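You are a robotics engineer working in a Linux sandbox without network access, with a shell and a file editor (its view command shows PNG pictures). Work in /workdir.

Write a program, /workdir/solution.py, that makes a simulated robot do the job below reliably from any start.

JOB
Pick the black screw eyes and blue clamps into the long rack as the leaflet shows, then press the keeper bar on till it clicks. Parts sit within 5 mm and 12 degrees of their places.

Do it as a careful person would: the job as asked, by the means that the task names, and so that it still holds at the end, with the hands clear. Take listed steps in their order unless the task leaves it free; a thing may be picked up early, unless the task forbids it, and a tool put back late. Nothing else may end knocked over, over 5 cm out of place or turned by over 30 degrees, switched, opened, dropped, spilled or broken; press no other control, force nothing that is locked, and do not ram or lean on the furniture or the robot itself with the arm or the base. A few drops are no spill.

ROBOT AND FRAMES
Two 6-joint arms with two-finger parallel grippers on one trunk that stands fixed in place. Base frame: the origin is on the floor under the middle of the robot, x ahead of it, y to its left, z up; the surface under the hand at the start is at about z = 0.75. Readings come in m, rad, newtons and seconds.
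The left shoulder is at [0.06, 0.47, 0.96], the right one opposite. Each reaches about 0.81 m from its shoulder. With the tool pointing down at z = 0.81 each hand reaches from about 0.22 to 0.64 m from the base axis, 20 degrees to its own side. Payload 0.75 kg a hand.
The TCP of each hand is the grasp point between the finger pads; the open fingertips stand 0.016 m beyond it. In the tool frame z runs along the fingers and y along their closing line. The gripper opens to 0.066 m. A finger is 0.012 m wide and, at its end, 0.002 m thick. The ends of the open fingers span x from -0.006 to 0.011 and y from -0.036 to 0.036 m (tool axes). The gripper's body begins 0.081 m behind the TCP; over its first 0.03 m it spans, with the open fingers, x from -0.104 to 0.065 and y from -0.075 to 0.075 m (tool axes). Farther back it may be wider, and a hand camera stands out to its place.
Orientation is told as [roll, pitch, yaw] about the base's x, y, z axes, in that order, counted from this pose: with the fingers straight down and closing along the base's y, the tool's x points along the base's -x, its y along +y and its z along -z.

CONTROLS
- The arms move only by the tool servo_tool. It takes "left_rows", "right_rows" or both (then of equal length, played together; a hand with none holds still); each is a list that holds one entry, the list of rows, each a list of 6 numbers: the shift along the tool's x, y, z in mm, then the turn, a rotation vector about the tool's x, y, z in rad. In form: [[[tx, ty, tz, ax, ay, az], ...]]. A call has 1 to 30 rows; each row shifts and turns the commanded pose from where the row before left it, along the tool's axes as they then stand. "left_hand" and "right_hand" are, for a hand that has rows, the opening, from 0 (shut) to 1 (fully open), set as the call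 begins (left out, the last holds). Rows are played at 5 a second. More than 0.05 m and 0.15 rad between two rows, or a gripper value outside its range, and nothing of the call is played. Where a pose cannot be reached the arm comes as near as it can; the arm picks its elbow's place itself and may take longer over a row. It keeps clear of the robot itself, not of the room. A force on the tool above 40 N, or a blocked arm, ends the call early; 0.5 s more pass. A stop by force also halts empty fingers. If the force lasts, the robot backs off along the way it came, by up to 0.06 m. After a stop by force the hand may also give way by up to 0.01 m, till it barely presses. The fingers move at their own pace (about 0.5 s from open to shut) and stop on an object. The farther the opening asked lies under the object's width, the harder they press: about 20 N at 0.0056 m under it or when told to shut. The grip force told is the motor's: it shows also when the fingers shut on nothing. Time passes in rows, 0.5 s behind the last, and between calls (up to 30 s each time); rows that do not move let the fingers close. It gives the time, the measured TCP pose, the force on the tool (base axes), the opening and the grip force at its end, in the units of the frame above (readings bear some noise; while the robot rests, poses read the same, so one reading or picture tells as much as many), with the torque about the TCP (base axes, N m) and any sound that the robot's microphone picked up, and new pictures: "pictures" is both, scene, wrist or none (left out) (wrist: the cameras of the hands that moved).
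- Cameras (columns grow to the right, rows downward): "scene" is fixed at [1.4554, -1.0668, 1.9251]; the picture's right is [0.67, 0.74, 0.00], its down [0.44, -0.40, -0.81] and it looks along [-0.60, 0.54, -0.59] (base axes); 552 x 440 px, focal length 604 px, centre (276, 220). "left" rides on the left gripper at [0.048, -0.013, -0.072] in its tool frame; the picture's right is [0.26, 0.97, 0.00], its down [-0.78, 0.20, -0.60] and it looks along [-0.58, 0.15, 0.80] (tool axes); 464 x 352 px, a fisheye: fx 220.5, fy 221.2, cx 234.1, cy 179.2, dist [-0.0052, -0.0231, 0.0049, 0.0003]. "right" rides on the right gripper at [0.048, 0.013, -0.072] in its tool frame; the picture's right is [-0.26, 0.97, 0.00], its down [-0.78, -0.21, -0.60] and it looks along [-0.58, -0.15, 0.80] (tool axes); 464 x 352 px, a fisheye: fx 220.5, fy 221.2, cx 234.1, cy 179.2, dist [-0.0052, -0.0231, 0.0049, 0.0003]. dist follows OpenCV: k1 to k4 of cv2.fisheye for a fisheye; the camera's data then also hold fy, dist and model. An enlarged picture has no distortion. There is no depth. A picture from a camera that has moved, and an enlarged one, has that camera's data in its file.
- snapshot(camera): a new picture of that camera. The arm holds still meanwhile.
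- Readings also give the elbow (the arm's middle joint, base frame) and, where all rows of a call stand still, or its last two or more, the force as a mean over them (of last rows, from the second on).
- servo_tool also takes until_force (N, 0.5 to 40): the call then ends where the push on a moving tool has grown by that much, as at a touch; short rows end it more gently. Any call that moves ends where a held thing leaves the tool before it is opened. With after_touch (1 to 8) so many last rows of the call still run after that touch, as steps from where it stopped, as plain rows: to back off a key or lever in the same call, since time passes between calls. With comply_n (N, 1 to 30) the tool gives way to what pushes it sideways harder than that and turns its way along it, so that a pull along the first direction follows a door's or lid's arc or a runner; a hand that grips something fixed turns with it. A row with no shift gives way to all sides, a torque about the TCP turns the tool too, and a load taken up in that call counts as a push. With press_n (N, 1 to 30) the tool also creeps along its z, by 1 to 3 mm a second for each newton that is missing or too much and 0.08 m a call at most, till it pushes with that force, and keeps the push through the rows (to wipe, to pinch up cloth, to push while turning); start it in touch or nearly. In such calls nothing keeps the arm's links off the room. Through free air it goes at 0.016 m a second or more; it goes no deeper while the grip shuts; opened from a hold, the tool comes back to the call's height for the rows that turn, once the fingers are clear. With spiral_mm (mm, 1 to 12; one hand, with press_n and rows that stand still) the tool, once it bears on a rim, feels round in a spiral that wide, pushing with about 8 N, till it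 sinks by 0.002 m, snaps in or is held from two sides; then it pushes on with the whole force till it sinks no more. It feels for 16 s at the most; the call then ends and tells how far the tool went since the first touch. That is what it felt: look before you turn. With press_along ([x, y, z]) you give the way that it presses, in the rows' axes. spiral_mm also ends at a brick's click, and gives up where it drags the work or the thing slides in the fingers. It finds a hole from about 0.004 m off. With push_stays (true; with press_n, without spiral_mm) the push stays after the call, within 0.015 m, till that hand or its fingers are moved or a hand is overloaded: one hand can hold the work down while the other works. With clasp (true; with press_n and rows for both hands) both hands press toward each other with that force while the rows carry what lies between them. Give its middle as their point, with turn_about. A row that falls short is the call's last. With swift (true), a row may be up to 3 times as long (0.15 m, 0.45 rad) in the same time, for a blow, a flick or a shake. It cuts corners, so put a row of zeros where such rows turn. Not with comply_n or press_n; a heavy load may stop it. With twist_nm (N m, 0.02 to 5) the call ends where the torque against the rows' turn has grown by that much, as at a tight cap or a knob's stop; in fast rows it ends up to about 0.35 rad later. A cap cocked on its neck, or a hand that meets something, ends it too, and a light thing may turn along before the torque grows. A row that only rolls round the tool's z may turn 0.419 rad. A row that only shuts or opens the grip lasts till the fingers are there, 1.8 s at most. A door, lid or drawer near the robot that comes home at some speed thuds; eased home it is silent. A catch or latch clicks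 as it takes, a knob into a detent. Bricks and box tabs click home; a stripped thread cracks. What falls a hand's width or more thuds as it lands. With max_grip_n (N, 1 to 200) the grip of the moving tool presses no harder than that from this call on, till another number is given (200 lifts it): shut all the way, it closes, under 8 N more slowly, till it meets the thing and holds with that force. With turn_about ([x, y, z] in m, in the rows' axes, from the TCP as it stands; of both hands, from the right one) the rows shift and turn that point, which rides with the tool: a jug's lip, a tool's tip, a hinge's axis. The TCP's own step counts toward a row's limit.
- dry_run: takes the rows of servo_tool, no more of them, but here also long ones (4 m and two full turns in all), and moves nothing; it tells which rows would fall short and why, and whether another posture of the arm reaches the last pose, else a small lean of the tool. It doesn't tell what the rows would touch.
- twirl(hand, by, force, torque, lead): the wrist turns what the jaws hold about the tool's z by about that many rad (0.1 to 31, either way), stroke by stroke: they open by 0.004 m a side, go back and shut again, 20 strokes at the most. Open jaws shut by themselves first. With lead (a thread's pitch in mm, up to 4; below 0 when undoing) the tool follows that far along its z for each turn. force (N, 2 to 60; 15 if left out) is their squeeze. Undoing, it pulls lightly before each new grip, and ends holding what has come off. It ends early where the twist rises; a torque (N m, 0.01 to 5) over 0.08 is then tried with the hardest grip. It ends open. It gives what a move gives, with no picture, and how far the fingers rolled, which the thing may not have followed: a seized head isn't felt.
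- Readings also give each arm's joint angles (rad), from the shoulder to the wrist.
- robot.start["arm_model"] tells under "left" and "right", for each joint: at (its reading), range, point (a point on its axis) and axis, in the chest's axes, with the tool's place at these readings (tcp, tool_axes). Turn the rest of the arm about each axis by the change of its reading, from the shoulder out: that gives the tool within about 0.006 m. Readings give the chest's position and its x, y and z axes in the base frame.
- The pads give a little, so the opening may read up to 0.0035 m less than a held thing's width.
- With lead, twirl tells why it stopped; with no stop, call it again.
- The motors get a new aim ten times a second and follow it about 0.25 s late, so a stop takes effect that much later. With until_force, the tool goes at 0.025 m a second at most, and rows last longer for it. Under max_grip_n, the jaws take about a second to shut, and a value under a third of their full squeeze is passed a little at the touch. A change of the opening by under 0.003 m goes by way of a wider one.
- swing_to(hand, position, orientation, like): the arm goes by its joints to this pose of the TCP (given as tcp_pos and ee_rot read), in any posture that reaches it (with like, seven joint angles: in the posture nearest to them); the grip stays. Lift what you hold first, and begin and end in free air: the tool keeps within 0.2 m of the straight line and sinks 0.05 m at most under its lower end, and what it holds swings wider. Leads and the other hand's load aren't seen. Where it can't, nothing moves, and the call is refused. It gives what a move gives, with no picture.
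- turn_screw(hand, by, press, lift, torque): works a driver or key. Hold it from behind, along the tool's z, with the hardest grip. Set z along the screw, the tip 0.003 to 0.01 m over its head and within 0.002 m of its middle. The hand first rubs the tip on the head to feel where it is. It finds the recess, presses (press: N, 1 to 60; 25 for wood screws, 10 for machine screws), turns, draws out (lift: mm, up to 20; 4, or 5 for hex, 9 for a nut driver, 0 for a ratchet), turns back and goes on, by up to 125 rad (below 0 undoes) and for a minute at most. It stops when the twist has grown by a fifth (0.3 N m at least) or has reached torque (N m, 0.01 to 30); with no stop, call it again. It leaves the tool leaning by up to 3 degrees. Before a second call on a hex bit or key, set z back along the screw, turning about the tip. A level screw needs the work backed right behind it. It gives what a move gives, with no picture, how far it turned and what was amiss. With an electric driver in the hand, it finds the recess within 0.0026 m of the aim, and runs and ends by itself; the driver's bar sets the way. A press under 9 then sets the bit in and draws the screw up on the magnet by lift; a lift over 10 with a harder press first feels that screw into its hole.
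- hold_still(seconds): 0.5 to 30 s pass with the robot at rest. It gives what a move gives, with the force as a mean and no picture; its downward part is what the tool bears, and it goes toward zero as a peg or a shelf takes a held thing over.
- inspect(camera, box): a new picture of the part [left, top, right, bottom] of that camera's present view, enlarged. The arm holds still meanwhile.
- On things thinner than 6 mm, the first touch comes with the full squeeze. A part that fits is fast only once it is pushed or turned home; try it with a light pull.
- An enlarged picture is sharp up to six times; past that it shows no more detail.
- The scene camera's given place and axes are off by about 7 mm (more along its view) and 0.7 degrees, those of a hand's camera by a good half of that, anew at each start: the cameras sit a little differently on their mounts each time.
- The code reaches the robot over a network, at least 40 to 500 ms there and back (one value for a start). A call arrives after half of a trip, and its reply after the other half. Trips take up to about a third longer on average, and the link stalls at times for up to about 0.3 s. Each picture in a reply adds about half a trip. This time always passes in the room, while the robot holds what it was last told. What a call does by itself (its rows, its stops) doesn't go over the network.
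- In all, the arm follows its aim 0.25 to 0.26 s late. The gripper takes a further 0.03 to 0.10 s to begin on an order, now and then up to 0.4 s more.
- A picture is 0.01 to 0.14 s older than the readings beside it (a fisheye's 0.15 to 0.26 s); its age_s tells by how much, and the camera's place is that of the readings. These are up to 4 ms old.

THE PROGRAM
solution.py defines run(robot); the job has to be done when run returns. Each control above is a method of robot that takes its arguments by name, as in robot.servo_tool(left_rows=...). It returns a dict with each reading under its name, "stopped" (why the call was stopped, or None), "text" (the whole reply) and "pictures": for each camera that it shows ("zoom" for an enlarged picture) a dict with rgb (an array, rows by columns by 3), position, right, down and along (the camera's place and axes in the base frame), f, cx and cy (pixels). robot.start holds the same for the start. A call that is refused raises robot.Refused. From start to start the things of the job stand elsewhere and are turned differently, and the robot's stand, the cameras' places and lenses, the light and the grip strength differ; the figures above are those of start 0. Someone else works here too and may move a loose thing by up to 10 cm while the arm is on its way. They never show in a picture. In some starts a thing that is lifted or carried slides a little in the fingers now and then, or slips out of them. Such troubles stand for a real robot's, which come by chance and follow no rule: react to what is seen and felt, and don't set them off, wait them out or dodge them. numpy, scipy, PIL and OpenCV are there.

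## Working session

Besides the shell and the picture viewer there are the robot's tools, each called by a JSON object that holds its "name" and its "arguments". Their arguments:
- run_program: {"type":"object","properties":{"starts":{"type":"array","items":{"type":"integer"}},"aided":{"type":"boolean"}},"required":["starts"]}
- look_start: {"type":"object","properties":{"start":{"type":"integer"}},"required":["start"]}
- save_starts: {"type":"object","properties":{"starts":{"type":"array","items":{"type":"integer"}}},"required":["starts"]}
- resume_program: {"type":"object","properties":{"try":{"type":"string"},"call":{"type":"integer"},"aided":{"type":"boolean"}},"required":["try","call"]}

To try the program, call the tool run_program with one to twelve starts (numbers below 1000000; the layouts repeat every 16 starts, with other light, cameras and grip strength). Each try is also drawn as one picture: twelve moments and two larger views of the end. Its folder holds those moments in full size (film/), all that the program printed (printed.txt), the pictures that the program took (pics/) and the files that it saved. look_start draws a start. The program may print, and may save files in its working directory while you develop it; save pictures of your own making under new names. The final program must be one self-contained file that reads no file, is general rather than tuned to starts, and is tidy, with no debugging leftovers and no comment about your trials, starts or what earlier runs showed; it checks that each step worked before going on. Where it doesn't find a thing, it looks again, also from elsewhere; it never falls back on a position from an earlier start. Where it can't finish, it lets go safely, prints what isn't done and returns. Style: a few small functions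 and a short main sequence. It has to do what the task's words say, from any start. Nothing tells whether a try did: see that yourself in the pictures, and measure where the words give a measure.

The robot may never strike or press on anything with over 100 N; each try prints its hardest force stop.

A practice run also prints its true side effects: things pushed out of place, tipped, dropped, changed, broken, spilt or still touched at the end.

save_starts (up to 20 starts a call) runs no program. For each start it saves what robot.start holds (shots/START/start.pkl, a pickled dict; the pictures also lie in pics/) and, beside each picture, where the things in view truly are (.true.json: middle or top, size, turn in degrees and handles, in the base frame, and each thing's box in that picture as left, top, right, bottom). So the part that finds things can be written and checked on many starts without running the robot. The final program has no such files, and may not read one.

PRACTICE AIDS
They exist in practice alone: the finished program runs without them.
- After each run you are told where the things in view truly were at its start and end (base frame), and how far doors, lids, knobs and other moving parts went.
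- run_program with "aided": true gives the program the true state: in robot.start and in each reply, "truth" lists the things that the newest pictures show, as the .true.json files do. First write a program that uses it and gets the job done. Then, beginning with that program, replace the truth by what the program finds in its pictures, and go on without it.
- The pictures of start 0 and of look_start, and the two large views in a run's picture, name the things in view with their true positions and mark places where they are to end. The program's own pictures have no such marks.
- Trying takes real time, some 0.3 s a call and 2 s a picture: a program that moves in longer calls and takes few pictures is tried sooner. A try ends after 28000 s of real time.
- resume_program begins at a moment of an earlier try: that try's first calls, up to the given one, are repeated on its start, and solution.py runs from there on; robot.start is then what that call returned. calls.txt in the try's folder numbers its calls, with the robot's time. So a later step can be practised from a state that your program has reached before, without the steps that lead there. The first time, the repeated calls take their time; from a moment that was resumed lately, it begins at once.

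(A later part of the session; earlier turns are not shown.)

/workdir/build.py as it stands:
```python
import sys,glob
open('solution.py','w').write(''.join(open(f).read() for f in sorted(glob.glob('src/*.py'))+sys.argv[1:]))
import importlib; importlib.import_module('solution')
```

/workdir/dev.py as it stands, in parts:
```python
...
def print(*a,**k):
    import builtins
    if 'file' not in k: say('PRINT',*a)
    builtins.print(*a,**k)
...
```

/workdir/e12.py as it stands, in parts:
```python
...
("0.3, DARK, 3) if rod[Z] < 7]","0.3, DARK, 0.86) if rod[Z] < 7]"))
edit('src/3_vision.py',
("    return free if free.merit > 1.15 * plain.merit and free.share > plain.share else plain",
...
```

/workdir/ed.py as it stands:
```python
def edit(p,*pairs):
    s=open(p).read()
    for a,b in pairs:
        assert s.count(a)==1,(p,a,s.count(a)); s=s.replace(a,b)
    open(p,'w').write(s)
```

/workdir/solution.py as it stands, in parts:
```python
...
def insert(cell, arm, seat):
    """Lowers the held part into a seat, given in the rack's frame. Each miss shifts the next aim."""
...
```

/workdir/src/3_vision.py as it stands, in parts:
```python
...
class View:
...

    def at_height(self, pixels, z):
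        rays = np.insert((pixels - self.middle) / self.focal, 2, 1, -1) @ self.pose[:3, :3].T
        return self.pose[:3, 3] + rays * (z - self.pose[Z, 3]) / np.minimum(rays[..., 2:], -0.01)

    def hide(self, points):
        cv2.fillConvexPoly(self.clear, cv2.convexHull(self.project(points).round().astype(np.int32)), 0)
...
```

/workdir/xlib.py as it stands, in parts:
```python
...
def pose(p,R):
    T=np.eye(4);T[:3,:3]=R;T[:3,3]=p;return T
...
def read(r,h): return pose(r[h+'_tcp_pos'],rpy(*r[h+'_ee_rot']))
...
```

```bash
cd /workdir && sed -n 800,1204p solution.py
```

```text
        stops = routes[hazard(cell, arm, routes, opening).argmin(), 1:]
    for stop in stops:
        arm.move(stop, **options)


def creep(arm, tool, touching=False):
    arm.move(within_limits(np.unwrap([arm.angles, posture(arm, tool)], axis=0)[1]), 6, touching)


def settle(arm, tool, tolerance, tries=6):
    """Repeats a short move until the fingertips are within the tolerance along x, y and z."""
    for _ in range(tries):
        creep(arm, tool)
        if norm(((arm.tool - tool) @ FINGERTIP)[:3, 3] / tolerance) < 1:
            return True
    return False


def upright(arm):
    """The attitude of the tool in which its camera looks straight ahead and down."""
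    return turn(Z, -0.26 * np.sign(arm.shoulder[Y])) @ DOWN


def park(cell, arm):
    pose = shift(250, 620 if arm.side == "left" else -370, 1120) @ upright(arm)
    if norm((arm.tool - pose)[:3, 3]) > 60:
        travel(cell, arm, pose)


def aim(cell, arm, spot, offset, opening, yaw=0):
    """Parks the other arm and brings the spot to the offset in the tool's frame, as upright as may be,
    and so that the camera sees it past the trunk and from another side than it does now."""
    for other in cell.arms:
        if other is not arm:
            park(cell, other)
    yaws = np.linspace(-3, 3, 21)
    tools = shift(*spot) @ LEANS[:, None] @ turn(Z, yaw + yaws) @ upright(arm) @ shift(*np.negative(offset))
    cost = effort(cell, arm, tools, arm.reaches(tools), FULL_OPENING) + 3 * yaws ** 2
    cameras = (tools @ arm.mount)[..., :3, 3]
    cost += overlap(np.linspace(spot, cameras, 9, axis=-2)[..., 3:, :], 14, [cell.furniture["trunk"]]) / 8
    cost += np.maximum(7 - norm(cameras - (arm.tool @ arm.mount)[:3, 3], axis=-1) / 10, 0) ** 2
    if cost.min() > HIGHEST_COST:
        raise Failed(f"the {arm.side} hand cannot get a view of {np.round(spot)}")
    travel(cell, arm, tools[np.unravel_index(cost.argmin(), cost.shape)], opening=opening)


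# ---------------------------------------------------------------- finding things

AREA = np.moveaxis(np.mgrid[150:720:1.5, -450:650:1.5, PAD_Z + 3:PAD_Z + 4][..., 0], 0, -1)


def disc(width):
    return cv2.getStructuringElement(cv2.MORPH_ELLIPSE, (round(width / 3) * 2 + 1,) * 2)


def from_above(view, image):
    return (sample(image, view.project(AREA)) > 0.5).astype(np.uint8)


def blobs(view, colour, widest, least_area):
    """The middles of the narrow patches of a colour that lie on the warm tones of the workplace."""
    mask, ground = (from_above(view, colour_mask(view, shade)) for shade in (colour, LIT))
    unseen = 1 - from_above(view, view.clear) * (AREA[..., X] > TRUNK_X + 10)
    mask[cv2.dilate(cv2.erode(mask | unseen, disc(widest)), disc(widest + 6)) > 0] = 0
    count, labels = cv2.connectedComponents(cv2.dilate(mask, disc(21 if colour == BLUE else 6)))
    for label in range(1, count):
        patch = (labels == label) & mask
        if patch.sum() * 1.5 ** 2 > least_area and ground[cv2.dilate(patch, disc(30)) > patch].mean() > 0.55:
            yield AREA[patch > 0].mean(0)


def fit_in_turn(model, guess, views, covariance):
    """Fits one view after the other, as the poses of their cameras agree only to a millimetre."""
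    total = Fit(guess, covariance, 0, 0)
    for view in views:
        found = fit(model, total.pose, [view], total.covariance + spread(1, 0.001), 7)
        total = Fit(found.pose, found.covariance, total.matched + found.matched, total.share + found.share / len(views))
    return total


def identify(kind, spot, views):
    """The pose of the part of this kind that the views show near the spot, if any."""
    middle = shift(*kind.model[:, :3].mean(0))
    poses = np.vstack(shift(*spot) @ turn(Z, np.radians(range(0, 360, 10))) @ kind.lies[:, None] @ inv(middle))
    level, free = [], []
    for order in itertools.permutations(views):
        for guess in likely_poses(kind.model, poses, order[0], 5):
            flat = shift(*(guess @ middle)[:3, 3]) @ turn(Z, heading(guess)) @ inv(middle)
            level.append(fit_in_turn(kind.model, flat, order, spread(8, [0.002, 0.002, 0.15])))
            free += [fit_in_turn(kind.model, pose, order, spread(8, 0.15)) for pose in (guess, level[-1].pose)]
    found = plainer(max(level), max(free))
    return found.pose if np.greater((found.matched, found.share), kind.proof).all() else None


def find_rack(cell, arm):
    for x, y in ((420, 90), (360, 60), (480, 60), (420, -20), (420, 200)):
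        aim(cell, arm, (x, y, PAD_Z), (-20, 0, 340), 0)
        view = arm.picture((x, y, PAD_Z), 330)
        mask = cv2.morphologyEx(from_above(view, colour_mask(view, ORANGE)), cv2.MORPH_OPEN, disc(40))
        if mask.any():
            poses = shift(*np.median(AREA[mask > 0], 0)[:2], RACK_Z) @ turn(Z, np.radians(range(-90, 90, 3)))
            guesses = likely_poses(RACK_MODEL[RACK_MODEL[:, 11] == ORANGE], poses, view, 3)
            found = best_fit(RACK_MODEL, [*guesses, cell.rack], [view], spread(10, 0.05), 15)
            if found.share > 0.4:
                if norm((found.pose - cell.rack)[:2, 3]) > 10 or cell.setbacks > 2:
                    cell.covariance, cell.calibrated = np.diag(FIRST_DOUBT ** 2), False
                cell.change([*found.pose[:2, 3], heading(found.pose)] - cell.state[:3])
                cell.doubt_rack(10)
                if cell.sees_rack(arm):
                    return
    raise Failed("the rack was not found")


def find_furniture(cell, views):
    """Locates what the arms must keep clear of: the leaflet, the pad, and the foam and trays behind it."""
    def search(model, z, xs, ys, loose):
        guesses = shift(*(grid(xs, ys, [z]) + [*cell.middle, 0]).T)
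        pose = best_fit(model, guesses, views, spread([50, loose, 0.1], [3e-4, 3e-4, 0.1]), 25, 1.2).pose
        return shift(*pose[:2, 3], z) @ turn(Z, heading(pose))

    leaflet = search(LEAFLET_MODEL, TABLE_Z + 2, (-110, -50, 10), range(-700, -440, 50), 50)
    cell.furniture["leaflet"] = leaflet @ PANEL @ shift(z=-25), (300, 424, 54)
    pad = search(PAD_MODEL, PAD_Z, (-110, -50, 10), (-60, 0, 60), 50)
    cell.furniture["pad"] = pad @ shift(z=-21), (225, 565, 40)
    x, y = pad[:2, 3] - cell.middle
    foam = search(FOAM_MODEL, FOAM_Z, (x + 145, x + 175), [y], 1)
    cell.furniture["foam"] = foam @ shift(200, -180, -30), (400, 550, 60)
    cell.furniture["trays"] = foam @ shift(27, 300, -38), (100, 330, 60)


def calibrate(cell, arm):
    """Shows the arm's camera the rack from several sides, and its own fingers."""
    spot = apply(cell.rack, [-10, 0.1 * arm.shoulder[Y], 0])[0]
    for yaw, distance, opening in ((0, 170, 50), (1.1, 120, 35), (2.2, 140, 20), (-1.2, 130, 35)):
        aim(cell, arm, spot, (0, 0, distance), opening, -yaw * np.sign(arm.shoulder[Y]))
        if not cell.sees_rack(arm):
            raise Failed("the rack is not where it was")
        view = cell.look(arm, apply(arm.tool, np.vstack(finger_corners(arm.width, 0))), 22)
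        view.clear[4:-4, 4:-4] = 1
        cell.learn(arm, view, finger_model(arm.width), lambda: arm.tool)


def note(cell, arm, kind, spot):
    """Takes a closer picture of a spot at which a part may lie that is not known yet."""
    if not cell.things_at(spot):
        pose = identify(kind, spot, [cell.look(arm, spot, 75)])
        if pose is not None and abs(pose[Z, 3] - spot[Z]) < 23 and not cell.things_at(Thing(kind, pose).middle):
            cell.things.append(Thing(kind, pose))


def overview(cell):
    """Looks over the whole table from above; after a setback, from other places than before."""
    left, right = cell.arms
    for arm, x, y in ((left, 0, 0), (left, -110, 0), (left, -110, 260), (left, 0, 260),
                      (right, -110, -260), (right, 0, -260)):
        spot = (*cell.middle + (x, y) + RANDOM.uniform(-20, 20, 2) * min(cell.setbacks, 3), PAD_Z)
        aim(cell, arm, spot, (-20, 0, 340), 0)
        yield arm, cell.look(arm, spot, 190)


def survey(cell):
    views = []
    for arm, view in overview(cell):
        for kind in (BAR, CLAMP, EYE):
            for spot in blobs(view, kind.model[0, 11], *kind.blob):
                if abs(spot[Y] - view.pose[Y, 3]) < 300 and spot[X] < cell.middle[X] + 190:
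                    note(cell, arm, kind, spot)
        views.append(view)
    find_furniture(cell, views)


def search_seats(cell, arm, kind):
    spots = [Thing(kind, seat).middle for seat in cell.rack @ kind.seats]
    aim(cell, arm, np.mean(spots, 0), (0, 0, 200), 0)
    for spot in spots:
        note(cell, arm, kind, spot)


def take_stock(cell):
    """Finds the rack and the loose parts anew, and what else has not been measured yet."""
    left, right = cell.arms
    cell.things = [thing for thing in cell.things if thing.seated]
    find_rack(cell, left)
    if "pad" not in cell.furniture:
        cell.middle = cell.state[:2].copy()
        find_furniture(cell, [view for _, view in overview(cell)])
    if not cell.calibrated:
        calibrate(cell, right)
        calibrate(cell, left)
        cell.calibrated = True
    survey(cell)
    for kind in KINDS:
        if len(cell.known(kind)) < kind.count:
            search_seats(cell, left, kind)


def nearest_arm(cell, thing):
    return min(cell.arms, key=lambda arm: norm(thing.middle - arm.shoulder) + 100 * (arm.side == "right"))


def right_side_up(cell, pose):
    """The parts look alike from both sides. One that has tipped off the pad has its top side turned outward."""
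    pad, size = cell.furniture["pad"]
    outward = unit((pose - pad)[:2, 3] / np.square(size[:2]))
    return pose if pose[:3, Z] @ [*0.4 * outward, 1] > 0 else pose @ turn(X, np.pi)


def examine(cell, arm, thing):
    """Locates the thing closely, from two sides, and sees whether it is in a seat."""
    views = []
    for offset in ((25, 55 * np.sign(arm.shoulder[Y]), 95), (30, 0, 85)):
        aim(cell, arm, thing.middle, offset, 45)
        cell.doubt_rack(0.5)
        views.append(cell.look(arm, thing.points, 30))
    for view in views:
        view.pose = arm.camera_at(view.angles)
        cell.hide_things(view, but=thing)
    pose = identify(thing.kind, thing.middle, views)
    if pose is None:
        cell.things.remove(thing)
        raise Failed(f"a {thing.kind.name} is no longer where it was")
    thing.pose, thing.seat = right_side_up(cell, pose), None
    if cell.is_seat(thing.kind, thing.pose) and any(view.shows_rack for view in views):
        thing.seat = inv(cell.rack) @ thing.pose
    for double in cell.things_at(thing.middle):
        if double is not thing and double.kind is thing.kind:
            cell.things.remove(double)


# ---------------------------------------------------------------- the job

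LEAST_WIDTH = 0.7  # fingers that shut further hold nothing
GREATEST_MISFIT = 3.6  # a part this near its aim is inside its guides
CLEAR_Z = 860  # a tool at this height is clear of the pegs


def check_hold(cell, arm, also=np.zeros((0, 3))):
    """Measures how the part sits in the fingers. Tells whether both it and the rack were seen."""
    thing = arm.load
    if arm.width < LEAST_WIDTH:
        raise Failed(f"the {thing.kind.name} is not in the fingers")
    thing.pose = arm.tool @ arm.hold
    cell.doubt_rack(1)
    view = cell.look(arm, np.vstack([thing.points, also]), 25)
    cell.hide_things(view, but=thing)
    swings = arm.tool @ FINGERTIP @ turn(Y, np.linspace(-0.6, 0.6, 7)) @ inv(FINGERTIP) @ arm.hold
    found = plainer(fit(thing.kind.model, thing.pose, [view], spread([3, 0.8, 1], [0.002, 0.002, 0.02]), 5),
                    best_fit(thing.kind.model, swings, [view], spread([5, 2, 3], 0.1), 7))
    if found.share < 0.45:
        return False
    thing.pose, arm.hold = found.pose, inv(arm.tool) @ found.pose
    return view.shows_rack


def pick(cell, arm, thing, grip):
    travel(cell, arm, thing.pose @ grip["tool"] @ shift(z=-50), opening=grip["opening"])
    settle(arm, thing.pose @ grip["tool"] @ shift(z=-24), (3, 3, 6))
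    view = cell.look(arm, thing.points, 25)
    found = fit(thing.kind.model, thing.pose, [view], spread([3, 3, 0.3], [0.002, 0.002, 0.03]), 5)
    if found.share < 0.4:
        raise Failed(f"a {thing.kind.name} has moved")
    thing.pose = arm.source = found.pose
    settle(arm, thing.pose @ grip["tool"] @ shift(z=-15), (1.5, 1.5, 4))
    settle(arm, thing.pose @ grip["tool"], (3, 3, 1.2), 2)
    if (arm.tool - thing.pose @ grip["tool"])[Z, 3] > 5:
        raise Failed(f"the fingers do not get past a {thing.kind.name}")
    arm.play(np.zeros((4, 6)), opening=0)
    arm.load, arm.hold = thing, inv(grip["shut"])
    creep(arm, shift(z=55) @ arm.tool)
    check_hold(cell, arm)


def misfit(thing, target):
    """How far the thing is from the target: sideways at most, plus upward at least."""
    offsets = thing.points - Thing(thing.kind, target).points
    return norm(offsets[:, :2], axis=1).max() + max(offsets[:, Z].min(), 0)


def insert(cell, arm, seat):
    """Lowers the held part into a seat, given in the rack's frame. Each miss shifts the next aim."""
    thing, allowance = arm.load, np.zeros(2)
    free, over, inside = thing.kind.heights
    site = apply(cell.rack, grid((-35, 35), seat[Y, 3] + [-15, 15], [0]))

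    def tool_at(height):
        return shift(*allowance, height) @ cell.rack @ seat @ inv(arm.hold)

    arm.clicked = False
    for height in (free + 40, free + 10):
        travel(cell, arm, tool_at(height))
        if not check_hold(cell, arm, site) and not cell.sees_rack(arm):
            raise Failed("the rack is not where it was")
    for _ in range(8):
        settle(arm, tool_at(free), (2, 2, 6))
        settle(arm, tool_at(over), (1, 1, 3))
        creep(arm, tool_at(inside), touching=True)
        check_hold(cell, arm, site)
        target = shift(z=inside) @ cell.rack @ seat
        if arm.clicked or misfit(thing, target) < GREATEST_MISFIT:
            return
        allowance -= 0.3 * (thing.pose - target)[:2, 3]
    raise Failed(f"the {thing.kind.name} does not go into its seat")


def press_home(arm):
    """Pushes the held bar down, harder each time, until it clicks."""
    for force in (4, 10, 18):
        if not arm.clicked:
            arm.play(np.zeros((8, 6)), press_n=force, press_along=(-arm.tool[Z, :3]).tolist())
    return arm.clicked


def set_down(cell, arm, pose):
    travel(cell, arm, shift(z=50) @ pose @ inv(arm.hold))
    check_hold(cell, arm)
    settle(arm, shift(z=12) @ pose @ inv(arm.hold), (4, 4, 2))
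    creep(arm, shift(z=1.5) @ pose @ inv(arm.hold), touching=True)
    arm.load.pose = pose


def let_go(arm):
    """Stops pushing, opens the fingers a little and draws them back."""
    arm.load = arm.hold = None
    arm.move(arm.angles, touching=True)
    arm.play(np.zeros((4, 6)), opening=arm.width + 6.5)
    creep(arm, arm.tool @ shift(z=-45))


def transfer(cell, thing):
    """Takes a loose part to its seat, or to a place on the pad from which it gets there more easily."""
    arm = nearest_arm(cell, thing)
    examine(cell, arm, thing)
    if thing.seated:
        return
    plan = min(plan_pick(cell, arm, thing) for arm in cell.arms)
    if plan.arm is not arm:
        arm = plan.arm
        examine(cell, arm, thing)
        plan = plan_pick(cell, arm, thing)
    if plan.cost > HIGHEST_COST:
        raise Failed(f"there is no safe grip on a {thing.kind.name}")
    pick(cell, arm, thing, plan.grip)
    plan.grip["shut"], plan.grip["cost"] = inv(arm.hold), 0
    plan = plan_with(cell, arm, thing, np.array([plan.grip]))
    if plan.cost > HIGHEST_COST:
        raise Failed(f"the {thing.kind.name} sits askew in the fingers")
    if cell.is_seat(thing.kind, plan.target):
        seat = inv(cell.rack) @ plan.target
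        insert(cell, arm, seat)
        if thing.kind is BAR and press_home(arm):
            thing.seat = seat
    else:
        set_down(cell, arm, plan.target)
    let_go(arm)
    if not thing.seated:
        examine(cell, arm, thing)


def free_hands(cell):
    """Raises the hands and puts what one still holds back where it came from."""
    for arm in cell.arms:
        creep(arm, shift(z=max(CLEAR_Z - arm.tool[Z, 3], 0)) @ arm.tool)
        if arm.load and arm.width > LEAST_WIDTH:
            set_down(cell, arm, arm.source)
        if arm.load:
            let_go(arm)


def advance(cell):
    """Does the next step in the leaflet's order. Before the bar, it looks once more at the parts in the rack."""
    if not cell.missing(EYE) and not cell.missing(CLAMP):
        for thing in [thing for thing in cell.things if thing.seated]:
            examine(cell, nearest_arm(cell, thing), thing)
    kind = next(filter(cell.missing, KINDS))
    loose = [thing for thing in cell.known(kind) if not thing.seated]
    if not loose:
        raise Failed(f"no loose {kind.name} is in sight")
    transfer(cell, loose[cell.setbacks % len(loose)])


def withdraw(cell):
    for arm in cell.arms:
        park(cell, arm)


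def attempt(cell, *steps):
    """Runs the steps and counts the setbacks in a row."""
    try:
        for step in steps:
            step(cell)
        cell.setbacks = 0
    except (Failed, cell.robot.Refused) as trouble:
        print(f"Setback: {trouble}.")
        cell.setbacks += 1


def run(robot):
    cell = Cell(robot)
    attempt(cell, take_stock)
    for _ in range(40):
        if cell.missing(BAR) and cell.setbacks < 6:
            attempt(cell, *[free_hands, take_stock] * bool(cell.setbacks), advance)
    attempt(cell, free_hands, withdraw)
    missing = [f"{cell.missing(kind)} x {kind.name}" for kind in KINDS if cell.missing(kind)]
    print(f"Not done: {', '.join(missing)}." if missing else "The rack is filled and the keeper bar is on.")
```

```bash
cd /workdir && python - <<'E'
import ast,re,collections
src=open('solution.py').read()
t=ast.parse(src)
names=collections.Counter(re.findall(r'[A-Za-z_][A-Za-z_0-9]*',src))
defs=[]
for n in ast.walk(t):
    if isinstance(n,(ast.FunctionDef,ast.ClassDef)): defs.append(n.name)
    if isinstance(n,ast.Name) and isinstance(n.ctx,ast.Store): defs.append(n.id)
    if isinstance(n,ast.arg): defs.append(n.arg)
    if isinstance(n,ast.Attribute) and isinstance(n.ctx,ast.Store): defs.append(n.attr)
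print('used once:',[d for d in set(defs) if names[d]<2])
print('max line',max(map(len,src.splitlines())))
print([w for w in ('open(','truth','pickle','print(','imwrite','start0','sleep') if w in src], src.count('print('))
E
diff -r src bak/src_023 && echo same; cp solution.py bak/final_024.py
```

```text
used once: ['run', 'at_height', '__gt__']
max line 120
['print('] 2
same
```

```bash
cd /workdir && grep -ln at_height *.py src/*.py; python - <<'E'
from ed import edit
edit('src/3_vision.py',('''    def at_height(self, pixels, z):
        rays = np.insert((pixels - self.middle) / self.focal, 2, 1, -1) @ self.pose[:3, :3].T
        return self.pose[:3, 3] + rays * (z - self.pose[Z, 3]) / np.minimum(rays[..., 2:], -0.01)

''',''))
E
python build.py && grep -c at_height solution.py; sed -n 1,30p mock.py; (OMP_NUM_THREADS=1 timeout 500 python mock.py 3 2>&1 | tail -5); python build.py; wc -l solution.py
```

```text
solution.py
src/3_vision.py
0
"""Crude kinematic stand-in for the robot, to smoke-test program logic offline: python mock.py LAYOUT [slip|move|rack]"""
exec(open('rep.py').read())
from lay import layout
class Mock:
    class Refused(Exception): pass
    def __init__(s,k,trouble):
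        s.start=pickle.load(open(f'shots/{k}/start.pkl','rb')); s.trouble=trouble; s.n=0; s.carried=0
        s.arm={a:Arm(s,a,np.zeros((4,6))) for a in('left','right')}
        s.cmd={a:x.links(x.command)[1] for a,x in s.arm.items()}; s.T={a:x.reading for a,x in s.arm.items()}; s.w=dict(left=66,right=66); s.held={}
        L=layout(k); P=lambda t:shift(*np.multiply(t['centre'],1000))@turn(Z,np.radians(t.get('yaw',0))); g=lambda n:[t for t in L if t['name']==n]
        lev=lambda T,z:shift(z=z-T[2,3])@T
        s.rack=lev(P(g('peg rack')[0])@turn(Z,np.pi/2),767); s.pad=lev(P(g('test pad')[0])@turn(Z,np.pi/2),761)
        s.leaf=lev(P(g('rack leaflet')[0])@turn(Z,np.pi/2) if g('rack leaflet') else s.pad@shift(y=-550),752); s.foam=shift(s.pad[0,3]+145,s.pad[1,3],790)
        s.things=[Thing(EYE,P(t)@turn(Z,np.pi)@shift(25.4)) for t in g('black screw eye')]+[Thing(BAR,P(g('keeper bar')[0]))]
        s.things+=[Thing(CLAMP,P(t)@shift(y=-7.8) if t.get('tilt',0)<80 else P(t)@shift(z=8.3)@turn(X,np.pi/2)@turn(Z,-0.2566)) for t in g('blue spring clamp')]
    def reply(s,**more):
        r=dict(stopped=None,text='',**more)
        for a,T in s.T.items():
            r[a+'_tcp_pos']=T[:3,3]/1000; r[a+'_ee_rot']=Rotation.from_matrix((T@DOWN)[:3,:3]).as_euler('xyz'); r[a+'_gripper_width']=s.w[a]/1000
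        return r
    def fall(s,t):
        m=t.middle; yaw=np.arctan2(t.pose[1,0],t.pose[0,0]); q=apply(inv(s.rack),t.pose[:3,3])[0]
        z=767 if (abs(q[:2])<(50,165)).all() else 761 if (abs(apply(inv(s.pad),m)[0,:2])<(110,280)).all() else 750
        peg=norm(PEGS[:,:2,3]-q[:2],axis=1).min()<6
        t.pose=shift(*t.pose[:2,3],z+{EYE:2.75+8*peg,CLAMP:6,BAR:8+40*peg}[t.kind])@turn(Z,yaw)
    def servo_tool(s,**k):
        a='left' if 'left_rows' in k else 'right'; A=s.arm[a]; more={}; text=''; stopped=None; s.n+=1
        if a+'_hand' in k:
            w=66*k[a+'_hand']
            if w>s.w[a] and a in s.held: s.fall(s.held.pop(a)[0])
Setback: the blue clamp sits askew in the fingers.
The rack is filled and the keeper bar is on.
3 calls 334 cpu 45
1200 solution.py
```

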